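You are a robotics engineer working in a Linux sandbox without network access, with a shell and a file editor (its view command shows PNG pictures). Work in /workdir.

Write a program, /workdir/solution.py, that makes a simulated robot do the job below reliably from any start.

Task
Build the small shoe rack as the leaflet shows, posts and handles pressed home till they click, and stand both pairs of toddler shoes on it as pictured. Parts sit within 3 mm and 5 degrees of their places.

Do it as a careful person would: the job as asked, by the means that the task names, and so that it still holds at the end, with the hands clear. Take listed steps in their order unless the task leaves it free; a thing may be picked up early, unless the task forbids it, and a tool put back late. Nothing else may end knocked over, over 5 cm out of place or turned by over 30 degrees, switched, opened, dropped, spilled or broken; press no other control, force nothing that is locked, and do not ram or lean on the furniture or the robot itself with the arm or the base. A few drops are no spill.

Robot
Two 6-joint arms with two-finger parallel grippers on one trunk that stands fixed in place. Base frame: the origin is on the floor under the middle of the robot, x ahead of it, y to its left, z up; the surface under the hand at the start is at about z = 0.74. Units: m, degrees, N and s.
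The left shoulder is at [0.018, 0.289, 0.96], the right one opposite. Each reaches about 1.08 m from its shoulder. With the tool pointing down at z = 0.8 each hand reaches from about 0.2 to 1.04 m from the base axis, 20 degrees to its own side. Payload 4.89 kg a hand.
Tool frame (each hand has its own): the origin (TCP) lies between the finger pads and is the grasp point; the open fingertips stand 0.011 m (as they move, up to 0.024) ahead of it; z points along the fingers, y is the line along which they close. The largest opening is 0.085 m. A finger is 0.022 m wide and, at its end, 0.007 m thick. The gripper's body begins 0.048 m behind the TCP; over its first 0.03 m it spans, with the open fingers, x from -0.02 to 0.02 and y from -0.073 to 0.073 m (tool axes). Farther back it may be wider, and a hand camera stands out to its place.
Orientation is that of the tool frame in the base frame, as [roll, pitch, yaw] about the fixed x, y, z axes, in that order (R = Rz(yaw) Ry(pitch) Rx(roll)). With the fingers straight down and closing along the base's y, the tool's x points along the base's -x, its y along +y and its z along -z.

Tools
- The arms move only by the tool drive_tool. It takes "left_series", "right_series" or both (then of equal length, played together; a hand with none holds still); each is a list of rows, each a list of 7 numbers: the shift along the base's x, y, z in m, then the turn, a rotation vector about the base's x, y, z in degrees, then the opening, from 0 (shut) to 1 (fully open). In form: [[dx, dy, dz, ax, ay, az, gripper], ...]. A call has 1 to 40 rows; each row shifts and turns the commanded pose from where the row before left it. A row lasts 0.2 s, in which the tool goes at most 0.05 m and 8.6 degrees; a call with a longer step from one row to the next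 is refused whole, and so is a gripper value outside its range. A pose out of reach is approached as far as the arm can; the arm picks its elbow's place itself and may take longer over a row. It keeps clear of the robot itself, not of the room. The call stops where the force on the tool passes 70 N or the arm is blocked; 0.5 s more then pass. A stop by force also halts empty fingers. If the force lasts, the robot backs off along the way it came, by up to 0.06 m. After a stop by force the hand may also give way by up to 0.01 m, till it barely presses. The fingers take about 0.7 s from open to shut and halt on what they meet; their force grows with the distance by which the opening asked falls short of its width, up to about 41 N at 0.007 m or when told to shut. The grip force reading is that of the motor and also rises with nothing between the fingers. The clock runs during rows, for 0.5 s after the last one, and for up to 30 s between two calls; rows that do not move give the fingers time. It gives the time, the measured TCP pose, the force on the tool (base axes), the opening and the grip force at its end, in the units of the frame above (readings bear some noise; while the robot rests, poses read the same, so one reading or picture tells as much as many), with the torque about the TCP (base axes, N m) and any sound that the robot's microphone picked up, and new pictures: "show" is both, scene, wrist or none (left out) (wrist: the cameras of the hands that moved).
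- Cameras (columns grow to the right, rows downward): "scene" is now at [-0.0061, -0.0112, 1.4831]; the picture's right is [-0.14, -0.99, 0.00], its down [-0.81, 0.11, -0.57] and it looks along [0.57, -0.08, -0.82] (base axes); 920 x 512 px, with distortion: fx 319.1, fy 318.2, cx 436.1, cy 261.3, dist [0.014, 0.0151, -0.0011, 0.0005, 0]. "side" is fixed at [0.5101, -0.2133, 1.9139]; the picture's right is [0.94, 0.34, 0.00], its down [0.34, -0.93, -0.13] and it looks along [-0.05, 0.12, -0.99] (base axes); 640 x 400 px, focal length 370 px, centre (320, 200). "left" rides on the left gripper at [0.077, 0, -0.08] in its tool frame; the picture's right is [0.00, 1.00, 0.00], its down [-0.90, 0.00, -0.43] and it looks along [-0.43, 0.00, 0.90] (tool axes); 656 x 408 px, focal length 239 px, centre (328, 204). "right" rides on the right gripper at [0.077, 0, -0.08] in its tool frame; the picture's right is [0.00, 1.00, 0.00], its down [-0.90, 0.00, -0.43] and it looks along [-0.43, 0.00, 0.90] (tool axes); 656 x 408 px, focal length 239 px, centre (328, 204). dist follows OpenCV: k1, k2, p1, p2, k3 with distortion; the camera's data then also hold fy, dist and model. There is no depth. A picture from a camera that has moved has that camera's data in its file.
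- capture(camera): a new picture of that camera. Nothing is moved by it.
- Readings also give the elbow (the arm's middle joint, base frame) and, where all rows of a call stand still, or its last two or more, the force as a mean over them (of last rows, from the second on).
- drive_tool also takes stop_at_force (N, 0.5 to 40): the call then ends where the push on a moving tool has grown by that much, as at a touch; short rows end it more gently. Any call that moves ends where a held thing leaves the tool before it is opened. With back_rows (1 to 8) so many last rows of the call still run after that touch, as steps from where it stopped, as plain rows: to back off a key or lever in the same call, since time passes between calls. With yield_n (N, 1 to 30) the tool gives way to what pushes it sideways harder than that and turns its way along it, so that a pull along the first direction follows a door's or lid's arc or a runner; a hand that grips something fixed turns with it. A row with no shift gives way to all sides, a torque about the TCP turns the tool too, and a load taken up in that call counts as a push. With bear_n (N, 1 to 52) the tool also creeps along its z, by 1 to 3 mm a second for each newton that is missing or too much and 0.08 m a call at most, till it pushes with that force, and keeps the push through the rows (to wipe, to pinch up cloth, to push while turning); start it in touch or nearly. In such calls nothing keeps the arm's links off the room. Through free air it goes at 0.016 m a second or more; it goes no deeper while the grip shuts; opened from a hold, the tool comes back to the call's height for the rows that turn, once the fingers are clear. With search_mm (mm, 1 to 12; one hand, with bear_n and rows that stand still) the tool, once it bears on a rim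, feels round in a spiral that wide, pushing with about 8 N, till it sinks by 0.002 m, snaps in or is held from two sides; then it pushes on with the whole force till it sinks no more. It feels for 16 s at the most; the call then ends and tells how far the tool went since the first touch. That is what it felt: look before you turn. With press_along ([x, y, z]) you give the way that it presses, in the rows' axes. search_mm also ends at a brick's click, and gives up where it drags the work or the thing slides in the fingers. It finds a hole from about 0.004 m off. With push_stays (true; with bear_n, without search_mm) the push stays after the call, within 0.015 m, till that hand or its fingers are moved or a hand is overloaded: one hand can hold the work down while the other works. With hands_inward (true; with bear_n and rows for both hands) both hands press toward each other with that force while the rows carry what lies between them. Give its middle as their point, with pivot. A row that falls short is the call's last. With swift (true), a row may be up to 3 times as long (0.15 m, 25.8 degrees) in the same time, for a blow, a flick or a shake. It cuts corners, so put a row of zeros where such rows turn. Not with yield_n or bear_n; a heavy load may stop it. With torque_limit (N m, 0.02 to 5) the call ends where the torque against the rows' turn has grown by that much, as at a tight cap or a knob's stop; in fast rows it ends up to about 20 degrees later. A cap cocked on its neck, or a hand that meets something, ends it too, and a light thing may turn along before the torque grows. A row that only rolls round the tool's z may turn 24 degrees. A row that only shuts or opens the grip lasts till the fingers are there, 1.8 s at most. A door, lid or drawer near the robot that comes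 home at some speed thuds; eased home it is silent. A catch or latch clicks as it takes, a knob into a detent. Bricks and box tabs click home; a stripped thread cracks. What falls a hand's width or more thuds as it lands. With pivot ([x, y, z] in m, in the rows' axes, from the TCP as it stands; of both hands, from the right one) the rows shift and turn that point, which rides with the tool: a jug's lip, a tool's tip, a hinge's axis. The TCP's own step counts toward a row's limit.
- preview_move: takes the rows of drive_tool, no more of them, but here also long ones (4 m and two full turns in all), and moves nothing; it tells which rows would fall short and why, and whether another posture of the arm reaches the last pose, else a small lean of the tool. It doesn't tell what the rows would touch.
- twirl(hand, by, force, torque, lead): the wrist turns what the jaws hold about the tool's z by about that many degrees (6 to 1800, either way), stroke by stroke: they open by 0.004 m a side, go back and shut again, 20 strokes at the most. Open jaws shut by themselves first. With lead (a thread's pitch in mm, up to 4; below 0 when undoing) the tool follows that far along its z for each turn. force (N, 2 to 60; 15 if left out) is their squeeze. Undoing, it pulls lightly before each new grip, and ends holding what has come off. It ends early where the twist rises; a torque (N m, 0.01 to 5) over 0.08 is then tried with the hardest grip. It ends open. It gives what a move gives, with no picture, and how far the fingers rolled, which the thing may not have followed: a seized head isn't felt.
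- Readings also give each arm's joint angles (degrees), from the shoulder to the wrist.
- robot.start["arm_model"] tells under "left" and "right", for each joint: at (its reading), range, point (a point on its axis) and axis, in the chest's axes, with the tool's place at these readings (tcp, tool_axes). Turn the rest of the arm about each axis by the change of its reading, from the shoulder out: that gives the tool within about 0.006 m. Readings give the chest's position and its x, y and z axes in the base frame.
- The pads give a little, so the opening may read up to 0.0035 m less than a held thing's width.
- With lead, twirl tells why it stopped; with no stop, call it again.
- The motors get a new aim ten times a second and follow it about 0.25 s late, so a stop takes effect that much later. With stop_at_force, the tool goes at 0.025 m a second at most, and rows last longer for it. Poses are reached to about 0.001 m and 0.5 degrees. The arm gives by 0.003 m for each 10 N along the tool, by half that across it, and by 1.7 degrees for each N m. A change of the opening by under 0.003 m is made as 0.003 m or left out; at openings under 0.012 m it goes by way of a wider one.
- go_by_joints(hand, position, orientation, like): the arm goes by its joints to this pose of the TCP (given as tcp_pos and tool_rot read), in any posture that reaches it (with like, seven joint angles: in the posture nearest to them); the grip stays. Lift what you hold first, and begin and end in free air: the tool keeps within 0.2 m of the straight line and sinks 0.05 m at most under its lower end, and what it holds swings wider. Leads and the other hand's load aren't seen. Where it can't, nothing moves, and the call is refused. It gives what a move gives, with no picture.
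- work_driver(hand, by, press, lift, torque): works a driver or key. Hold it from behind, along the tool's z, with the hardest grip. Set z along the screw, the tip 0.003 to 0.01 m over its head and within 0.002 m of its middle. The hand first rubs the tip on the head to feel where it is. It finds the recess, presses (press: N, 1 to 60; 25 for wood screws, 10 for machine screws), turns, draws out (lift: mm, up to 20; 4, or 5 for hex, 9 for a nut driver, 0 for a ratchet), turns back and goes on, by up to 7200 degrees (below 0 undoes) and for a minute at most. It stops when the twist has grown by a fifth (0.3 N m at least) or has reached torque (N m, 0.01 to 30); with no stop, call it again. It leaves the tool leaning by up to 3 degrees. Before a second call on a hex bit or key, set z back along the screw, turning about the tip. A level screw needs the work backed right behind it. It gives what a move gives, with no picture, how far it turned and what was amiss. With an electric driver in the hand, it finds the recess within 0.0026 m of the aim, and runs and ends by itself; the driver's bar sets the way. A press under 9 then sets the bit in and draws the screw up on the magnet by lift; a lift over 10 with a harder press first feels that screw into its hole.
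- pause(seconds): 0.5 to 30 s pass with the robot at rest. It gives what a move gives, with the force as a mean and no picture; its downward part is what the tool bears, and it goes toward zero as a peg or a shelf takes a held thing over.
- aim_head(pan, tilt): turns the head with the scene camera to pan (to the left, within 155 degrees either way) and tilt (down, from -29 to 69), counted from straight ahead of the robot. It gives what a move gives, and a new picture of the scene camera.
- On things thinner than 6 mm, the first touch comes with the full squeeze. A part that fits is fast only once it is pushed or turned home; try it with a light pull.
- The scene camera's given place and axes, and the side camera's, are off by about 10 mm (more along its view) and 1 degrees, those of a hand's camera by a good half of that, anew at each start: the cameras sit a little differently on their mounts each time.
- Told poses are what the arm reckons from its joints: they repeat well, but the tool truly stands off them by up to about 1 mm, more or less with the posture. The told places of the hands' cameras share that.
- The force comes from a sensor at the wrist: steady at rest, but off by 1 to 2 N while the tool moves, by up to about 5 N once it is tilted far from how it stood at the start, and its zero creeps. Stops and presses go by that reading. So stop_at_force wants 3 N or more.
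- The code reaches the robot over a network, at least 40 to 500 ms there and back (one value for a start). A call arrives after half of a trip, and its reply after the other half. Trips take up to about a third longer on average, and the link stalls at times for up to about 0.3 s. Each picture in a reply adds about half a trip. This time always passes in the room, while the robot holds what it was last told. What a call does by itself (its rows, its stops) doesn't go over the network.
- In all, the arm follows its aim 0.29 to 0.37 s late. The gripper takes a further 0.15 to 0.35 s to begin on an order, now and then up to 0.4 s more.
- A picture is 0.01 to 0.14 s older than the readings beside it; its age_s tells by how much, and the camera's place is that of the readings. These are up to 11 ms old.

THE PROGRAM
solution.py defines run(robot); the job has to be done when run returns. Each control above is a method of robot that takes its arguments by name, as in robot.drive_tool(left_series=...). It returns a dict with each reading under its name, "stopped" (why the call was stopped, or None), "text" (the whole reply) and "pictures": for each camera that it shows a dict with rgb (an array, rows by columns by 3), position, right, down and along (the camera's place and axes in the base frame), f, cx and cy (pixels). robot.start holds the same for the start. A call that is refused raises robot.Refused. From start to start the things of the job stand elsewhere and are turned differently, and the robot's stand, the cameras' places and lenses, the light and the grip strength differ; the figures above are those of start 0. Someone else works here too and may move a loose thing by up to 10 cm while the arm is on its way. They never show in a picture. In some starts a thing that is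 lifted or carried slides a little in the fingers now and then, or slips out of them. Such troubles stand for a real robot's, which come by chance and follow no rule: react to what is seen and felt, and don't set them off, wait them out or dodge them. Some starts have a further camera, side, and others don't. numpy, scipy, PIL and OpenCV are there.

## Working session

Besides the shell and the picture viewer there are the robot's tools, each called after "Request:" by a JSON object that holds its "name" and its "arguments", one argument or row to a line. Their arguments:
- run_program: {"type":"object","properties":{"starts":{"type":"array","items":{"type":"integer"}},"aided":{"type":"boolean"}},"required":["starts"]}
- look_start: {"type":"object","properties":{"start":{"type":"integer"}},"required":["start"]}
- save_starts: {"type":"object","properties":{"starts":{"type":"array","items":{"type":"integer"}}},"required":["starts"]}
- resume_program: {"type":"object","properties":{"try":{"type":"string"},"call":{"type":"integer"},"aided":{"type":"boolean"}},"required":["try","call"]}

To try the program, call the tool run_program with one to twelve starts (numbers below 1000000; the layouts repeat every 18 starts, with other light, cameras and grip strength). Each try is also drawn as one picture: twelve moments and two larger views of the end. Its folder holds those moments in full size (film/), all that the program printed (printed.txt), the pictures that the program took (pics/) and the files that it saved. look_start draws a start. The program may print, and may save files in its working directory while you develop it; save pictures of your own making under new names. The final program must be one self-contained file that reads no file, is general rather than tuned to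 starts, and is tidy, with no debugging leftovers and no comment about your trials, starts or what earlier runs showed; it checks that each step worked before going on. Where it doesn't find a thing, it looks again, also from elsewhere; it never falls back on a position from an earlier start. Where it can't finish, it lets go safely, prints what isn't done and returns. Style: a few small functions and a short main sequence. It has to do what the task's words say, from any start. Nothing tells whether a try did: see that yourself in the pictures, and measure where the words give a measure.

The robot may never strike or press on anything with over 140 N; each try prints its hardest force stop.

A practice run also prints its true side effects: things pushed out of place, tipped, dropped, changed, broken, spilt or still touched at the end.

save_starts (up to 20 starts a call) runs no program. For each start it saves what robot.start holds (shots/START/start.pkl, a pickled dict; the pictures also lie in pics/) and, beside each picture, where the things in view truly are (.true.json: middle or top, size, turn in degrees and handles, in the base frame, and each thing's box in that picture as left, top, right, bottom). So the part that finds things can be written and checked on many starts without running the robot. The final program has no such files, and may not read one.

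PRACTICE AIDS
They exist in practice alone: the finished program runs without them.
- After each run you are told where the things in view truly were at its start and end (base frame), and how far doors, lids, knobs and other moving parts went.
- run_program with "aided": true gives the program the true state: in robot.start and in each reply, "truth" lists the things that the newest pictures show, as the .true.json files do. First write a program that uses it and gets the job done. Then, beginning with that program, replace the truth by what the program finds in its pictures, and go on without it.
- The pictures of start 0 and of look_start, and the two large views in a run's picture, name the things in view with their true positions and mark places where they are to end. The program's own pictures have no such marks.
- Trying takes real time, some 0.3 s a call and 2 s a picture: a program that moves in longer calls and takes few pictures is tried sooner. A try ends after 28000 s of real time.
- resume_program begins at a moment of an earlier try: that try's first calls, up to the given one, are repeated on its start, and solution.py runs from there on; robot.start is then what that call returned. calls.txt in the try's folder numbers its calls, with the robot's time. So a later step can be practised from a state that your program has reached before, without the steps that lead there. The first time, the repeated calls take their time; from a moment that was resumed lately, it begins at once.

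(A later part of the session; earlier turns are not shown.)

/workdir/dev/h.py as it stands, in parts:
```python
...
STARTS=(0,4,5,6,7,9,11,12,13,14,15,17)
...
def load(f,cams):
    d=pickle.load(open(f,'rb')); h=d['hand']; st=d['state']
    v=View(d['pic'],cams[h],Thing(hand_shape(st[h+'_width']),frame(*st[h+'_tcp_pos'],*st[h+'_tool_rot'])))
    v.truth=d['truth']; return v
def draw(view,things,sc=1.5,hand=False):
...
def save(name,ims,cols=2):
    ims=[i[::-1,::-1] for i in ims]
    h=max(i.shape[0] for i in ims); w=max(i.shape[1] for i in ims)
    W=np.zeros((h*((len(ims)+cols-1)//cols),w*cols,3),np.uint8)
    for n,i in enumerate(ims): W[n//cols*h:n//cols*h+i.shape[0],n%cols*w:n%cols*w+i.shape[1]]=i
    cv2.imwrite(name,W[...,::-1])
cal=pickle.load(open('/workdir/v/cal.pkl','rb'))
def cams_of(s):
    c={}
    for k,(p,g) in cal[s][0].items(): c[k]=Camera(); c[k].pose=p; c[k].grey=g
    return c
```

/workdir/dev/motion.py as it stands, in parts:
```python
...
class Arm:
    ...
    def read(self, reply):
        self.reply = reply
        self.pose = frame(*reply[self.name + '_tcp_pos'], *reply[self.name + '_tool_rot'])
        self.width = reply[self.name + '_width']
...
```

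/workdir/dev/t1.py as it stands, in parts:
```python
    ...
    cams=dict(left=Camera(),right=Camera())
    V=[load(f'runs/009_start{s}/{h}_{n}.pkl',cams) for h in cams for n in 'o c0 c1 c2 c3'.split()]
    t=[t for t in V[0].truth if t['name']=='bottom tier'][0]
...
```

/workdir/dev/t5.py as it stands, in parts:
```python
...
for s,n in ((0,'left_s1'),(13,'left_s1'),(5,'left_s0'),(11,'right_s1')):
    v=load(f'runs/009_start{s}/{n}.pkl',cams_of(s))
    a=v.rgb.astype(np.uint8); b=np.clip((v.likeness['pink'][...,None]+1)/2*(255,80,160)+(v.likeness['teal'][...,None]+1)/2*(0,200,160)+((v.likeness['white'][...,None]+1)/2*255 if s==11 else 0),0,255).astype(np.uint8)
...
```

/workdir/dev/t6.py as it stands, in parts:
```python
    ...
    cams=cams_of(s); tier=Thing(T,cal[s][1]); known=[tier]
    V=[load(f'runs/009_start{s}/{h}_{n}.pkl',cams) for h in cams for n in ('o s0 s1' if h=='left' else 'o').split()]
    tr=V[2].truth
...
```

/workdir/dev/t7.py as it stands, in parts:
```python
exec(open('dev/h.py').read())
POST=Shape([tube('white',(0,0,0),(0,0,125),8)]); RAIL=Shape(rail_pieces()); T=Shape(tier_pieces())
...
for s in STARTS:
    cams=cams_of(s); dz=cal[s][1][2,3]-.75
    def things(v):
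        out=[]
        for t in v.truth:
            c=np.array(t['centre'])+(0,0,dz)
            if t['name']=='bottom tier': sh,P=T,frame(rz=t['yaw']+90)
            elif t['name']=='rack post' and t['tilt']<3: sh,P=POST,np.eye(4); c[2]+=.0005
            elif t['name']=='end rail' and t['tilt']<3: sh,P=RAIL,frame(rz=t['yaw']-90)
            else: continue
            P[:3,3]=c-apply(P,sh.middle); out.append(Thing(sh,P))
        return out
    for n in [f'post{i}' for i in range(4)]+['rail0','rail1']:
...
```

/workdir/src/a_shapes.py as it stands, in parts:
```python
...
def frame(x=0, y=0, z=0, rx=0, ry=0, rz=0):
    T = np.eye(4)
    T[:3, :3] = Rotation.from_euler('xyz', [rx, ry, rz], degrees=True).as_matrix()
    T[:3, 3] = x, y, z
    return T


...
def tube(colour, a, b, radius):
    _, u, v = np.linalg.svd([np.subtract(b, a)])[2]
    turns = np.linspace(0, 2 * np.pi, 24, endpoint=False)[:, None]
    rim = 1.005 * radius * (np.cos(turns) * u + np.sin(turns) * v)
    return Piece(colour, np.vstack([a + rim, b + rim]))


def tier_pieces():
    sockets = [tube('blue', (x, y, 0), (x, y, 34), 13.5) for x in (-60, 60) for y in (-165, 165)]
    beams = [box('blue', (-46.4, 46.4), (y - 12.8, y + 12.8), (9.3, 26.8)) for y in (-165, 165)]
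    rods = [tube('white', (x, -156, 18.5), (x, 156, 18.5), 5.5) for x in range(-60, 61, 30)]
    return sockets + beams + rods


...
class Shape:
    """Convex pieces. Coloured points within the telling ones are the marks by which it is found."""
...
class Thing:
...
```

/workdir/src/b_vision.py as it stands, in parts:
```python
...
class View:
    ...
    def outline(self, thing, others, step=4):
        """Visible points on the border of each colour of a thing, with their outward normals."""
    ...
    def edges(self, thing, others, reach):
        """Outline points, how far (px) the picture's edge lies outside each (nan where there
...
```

```bash
cd /workdir && sed -i 's|^        return out$|        out+=[Thing(RING,frame(*t["centre"][:2],.75+dz)) for t in first if t["name"]=="rack post"]\n        return out|; s|^    cams=cams_of(s); dz|    first=pickle.load(open(f"runs/009_start{s}/left_s0.pkl","rb"))["truth"]; RING=Shape([tube(None,(0,0,0),(0,0,12),14.5)])\n    cams=cams_of(s); dz|' dev/t7.py && python3 dev/t7.py | head -2; cat > dev/t8.py <<'E'
exec(open('dev/h.py').read())
T=Shape(tier_pieces())
for s in STARTS:
    cams=cams_of(s); tier=Thing(T,cal[s][1]); out=[]
    for h in cams:
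      V=[load(f'runs/009_start{s}/{h}_{n}.pkl',cams) for n in 'c0 c1 c2 c3'.split()]
      for col in('white','blue'):
        m=np.concatenate([v.edges(tier,[],2.5)[1][v.outline(tier,[])[2]==col] for v in V]); out.append(np.nanmedian(m))
    print(s,np.array(out))
POST=Shape([tube('white',(0,0,0),(0,0,125),8)]); ims=[]
for s,n in ((17,'post0_a'),(13,'post1_a'),(6,'post2_c'),(4,'post1_c')):
    v=load(f'runs/009_start{s}/{n}.pkl',cams_of(s)); dz=cal[s][1][2,3]-.75
    th=[Thing(POST,frame(*np.array(t['centre'])+(0,0,dz-.062))) for t in v.truth if t['name']=='rack post']
    ims.append(draw(v,th,3)[250:950,650:1300])
save('v/a.png',ims)
E
python3 dev/t8.py
```

```text
posta                48 mean [-1.25 -0.32  0.    0.    0.78] sd [0.59 0.8  0.   0.   0.03] max [2.47 2.28 0.   0.  ] minsup 0.68
post inhand          47 mean [-0.4  -0.13  1.72 -0.01  0.65] sd [0.69 0.28 0.86 0.47 0.16] max [2.25 0.68 3.59 0.96] minsup 0.15
0 [ 0.03 -0.03  0.04 -0.24]
4 [-0.1  -0.08 -0.06 -0.04]
5 [ 0.06 -0.13 -0.07 -0.14]
6 [-0.15 -0.15 -0.02 -0.14]
7 [ 0.04 -0.07 -0.09 -0.28]
9 [-0.18 -0.22  0.05 -0.17]
11 [ 0.07 -0.02 -0.02 -0.21]
12 [ 0.05 -0.1  -0.02 -0.1 ]
13 [ 0.04 -0.13  0.08 -0.3 ]
14 [ 0.03 -0.12 -0.1  -0.23]
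15 [-0.03 -0.09 -0.02 -0.09]
17 [ 0.09 -0.12  0.01 -0.23]
```

View /workdir/v/a.png

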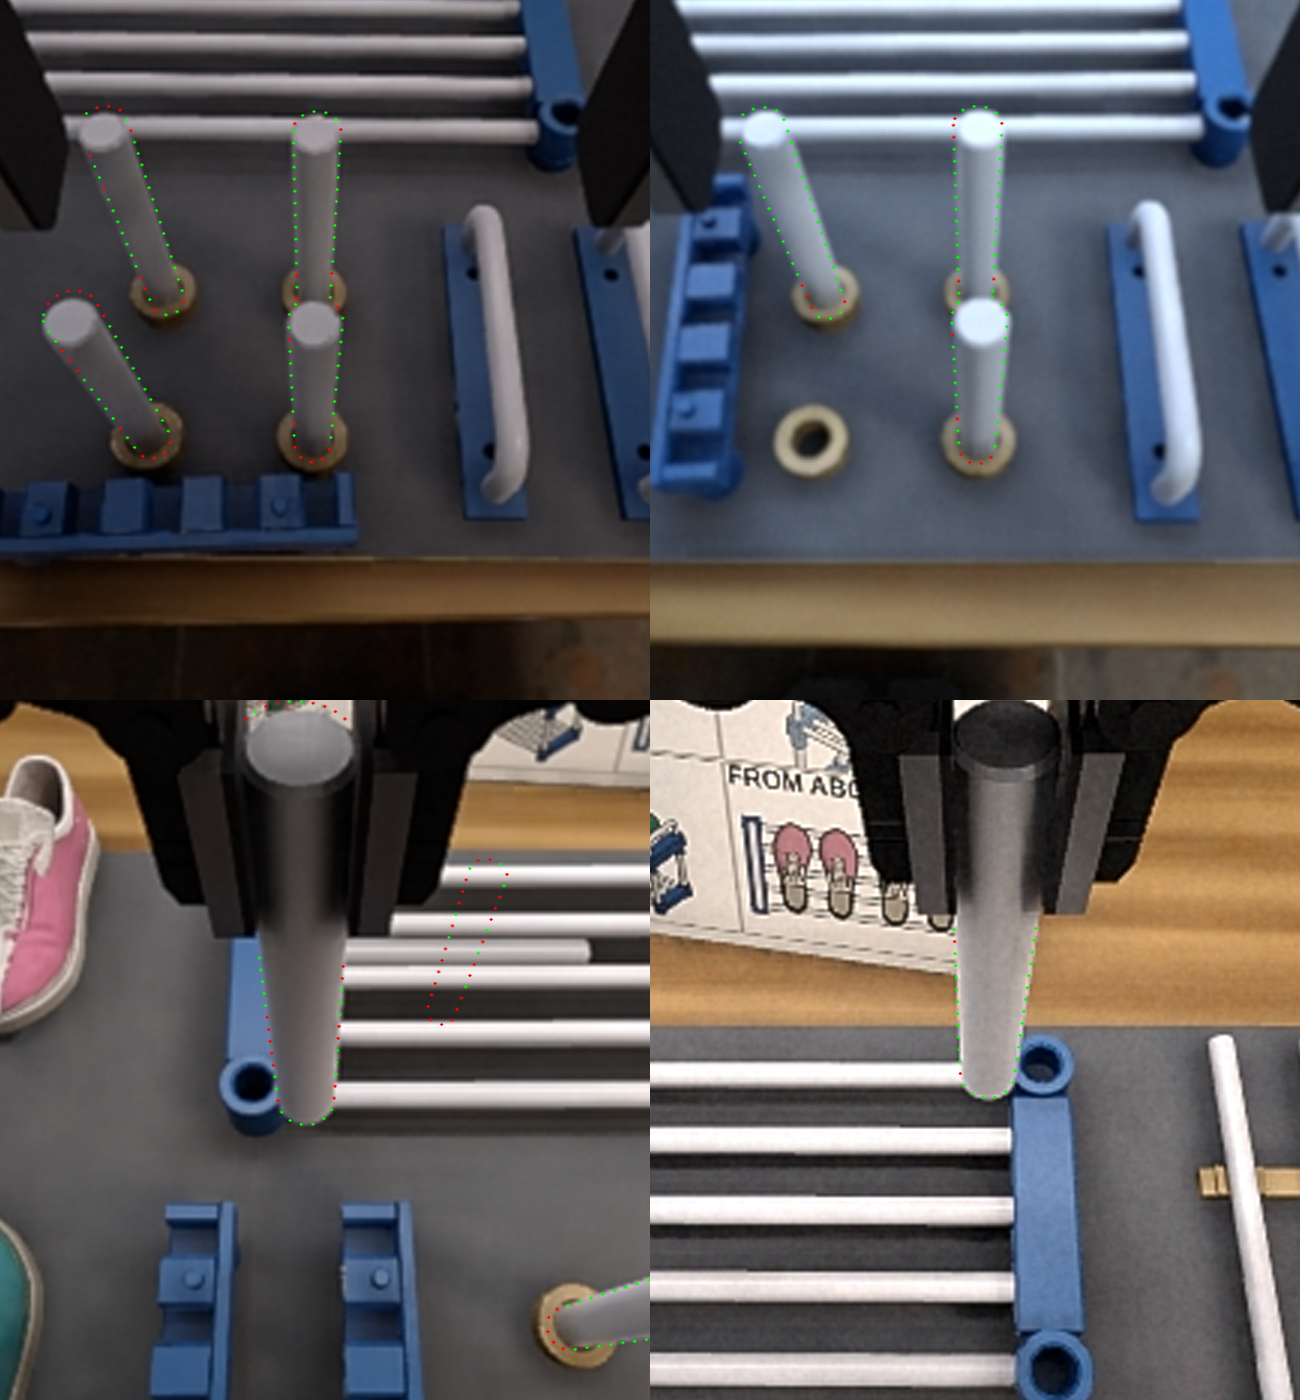

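```bash
cd /workdir && python3 - <<'E'
import pickle,glob,json
d=pickle.load(open('shots/0/start.pkl','rb')); print([k for k in d]); print(d['arm_model']['left']['point'], d.get('chest position'))
for s in range(18):
    for f in glob.glob(f'shots/{s}/**/*scene*.true.json',recursive=True):
        t=json.load(open(f)); t=t if isinstance(t,list) else t.get('things',t)
        d=pickle.load(open(f'shots/{s}/start.pkl','rb'))
        print(s,[x['centre'][:2] for x in t if x['name']=='bottom tier'],len(t),d['left_tcp_pos'],d['right_tcp_pos'],d['left_tool_rot'])
E
grep -h -i "heard" runs/009_start11/printed.txt | head -3; grep -h STOP runs/009*/printed.txt | sort | uniq -c
```

```text
['stopped', 'text', 'time_s', 'left_tcp_pos', 'left_tool_rot', 'left_ft_force', 'left_moment', 'left_width', 'left_finger_force', 'left_joint angles', 'left_elbow', 'right_tcp_pos', 'right_tool_rot', 'right_ft_force', 'right_moment', 'right_width', 'right_finger_force', 'right_joint angles', 'right_elbow', 'chest position', 'chest axes', 'head pan, tilt', 'pictures', 'arm_model']
[[0.06, 0.42, 0.0], [0.0179, 0.2886, 0.0], [0.0179, 0.2886, 0.0], [0.1184, 0.3939, 0.4202], [0.4902, 0.2747, 0.3855], [0.4514, 0.1538, 0.3855], [0.5467, 0.1232, 0.2855]] [0.0001, 0.0002, 0.96]
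0 [[0.638, -0.065]] 16 [0.5469, 0.1233, 1.1036] [0.6785, -0.4277, 1.0447] [-180.0, 0.0, -180.0]
1 [[0.715, -0.055]] 16 [0.5762, 0.1555, 1.0972] [0.6487, -0.2955, 1.0687] [-180.0, 0.0, -179.9]
2 [[0.588, -0.065]] 16 [0.5776, 0.1473, 1.1081] [0.4905, -0.2698, 1.0444] [-179.9, 0.0, 179.9]
3 [[0.638, -0.065]] 16 [0.6479, 0.198, 1.045] [0.623, -0.3536, 1.0169] [-180.0, 0.0, -180.0]
4 [[0.588, 0.035]] 16 [0.5566, 0.2236, 1.0848] [0.6267, -0.1885, 1.1037] [-180.0, -0.1, -180.0]
5 [[0.692, -0.009]] 16 [0.5999, 0.1981, 1.0468] [0.5647, -0.2025, 1.0916] [180.0, 0.0, -180.0]
6 [[0.738, -0.015]] 16 [0.5873, 0.2812, 1.0339] [0.6525, -0.2428, 1.0589] [-180.0, 0.0, -180.0]
7 [[0.543, -0.052]] 16 [0.5421, 0.1402, 1.0086] [0.541, -0.3987, 1.0451] [-180.0, 0.0, 179.9]
8 [[0.688, 0.035]] 16 [0.5811, 0.3397, 1.0431] [0.5247, -0.1979, 1.0519] [180.0, 0.1, 180.0]
9 [[0.693, -0.026]] 16 [0.5177, 0.2163, 1.0836] [0.6703, -0.2785, 1.0294] [-180.0, 0.0, 180.0]
10 [[0.638, -0.015]] 16 [0.5927, 0.2785, 1.0364] [0.655, -0.3761, 1.061] [180.0, 0.0, -180.0]
11 [[0.688, -0.015]] 16 [0.5957, 0.1576, 1.0237] [0.6511, -0.2705, 1.017] [-180.0, 0.0, -180.0]
12 [[0.641, 0.041]] 16 [0.6113, 0.3169, 1.0326] [0.5845, -0.2548, 1.0294] [180.0, 0.0, 180.0]
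13 [[0.543, -0.087]] 16 [0.5286, 0.1861, 1.0986] [0.4887, -0.2752, 1.0946] [180.0, 0.0, 180.0]
14 [[0.635, 0.003]] 16 [0.5971, 0.2273, 1.0436] [0.5894, -0.2172, 1.0748] [180.0, -0.1, 180.0]
15 [[0.739, 0.05]] 16 [0.6428, 0.2712, 1.014] [0.5312, -0.1797, 1.0764] [-180.0, 0.0, 180.0]
16 [[0.685, 0.037]] 16 [0.617, 0.2164, 1.1017] [0.5108, -0.2309, 1.1081] [-180.0, 0.0, -180.0]
17 [[0.587, 0.098]] 16 [0.4711, 0.3029, 1.0521] [0.6207, -0.1951, 1.0664] [-179.8, -0.1, 179.6]
carry [0.6038, -0.0809, 0.9942] -0.3 0.0 28.6 74.6 ['heard: thud']
press [0.6286, 0.1502, 0.8795] 24.9 0.0159 36.1 90.4 ['heard: snap']
press [0.6284, -0.1802, 0.8794] 28.8 0.0159 35.9 108.9 ['heard: snap']
      1 STOP stopped in row 8 (right hand): the held thing left the tool; the commanded pose is now the measured one
```

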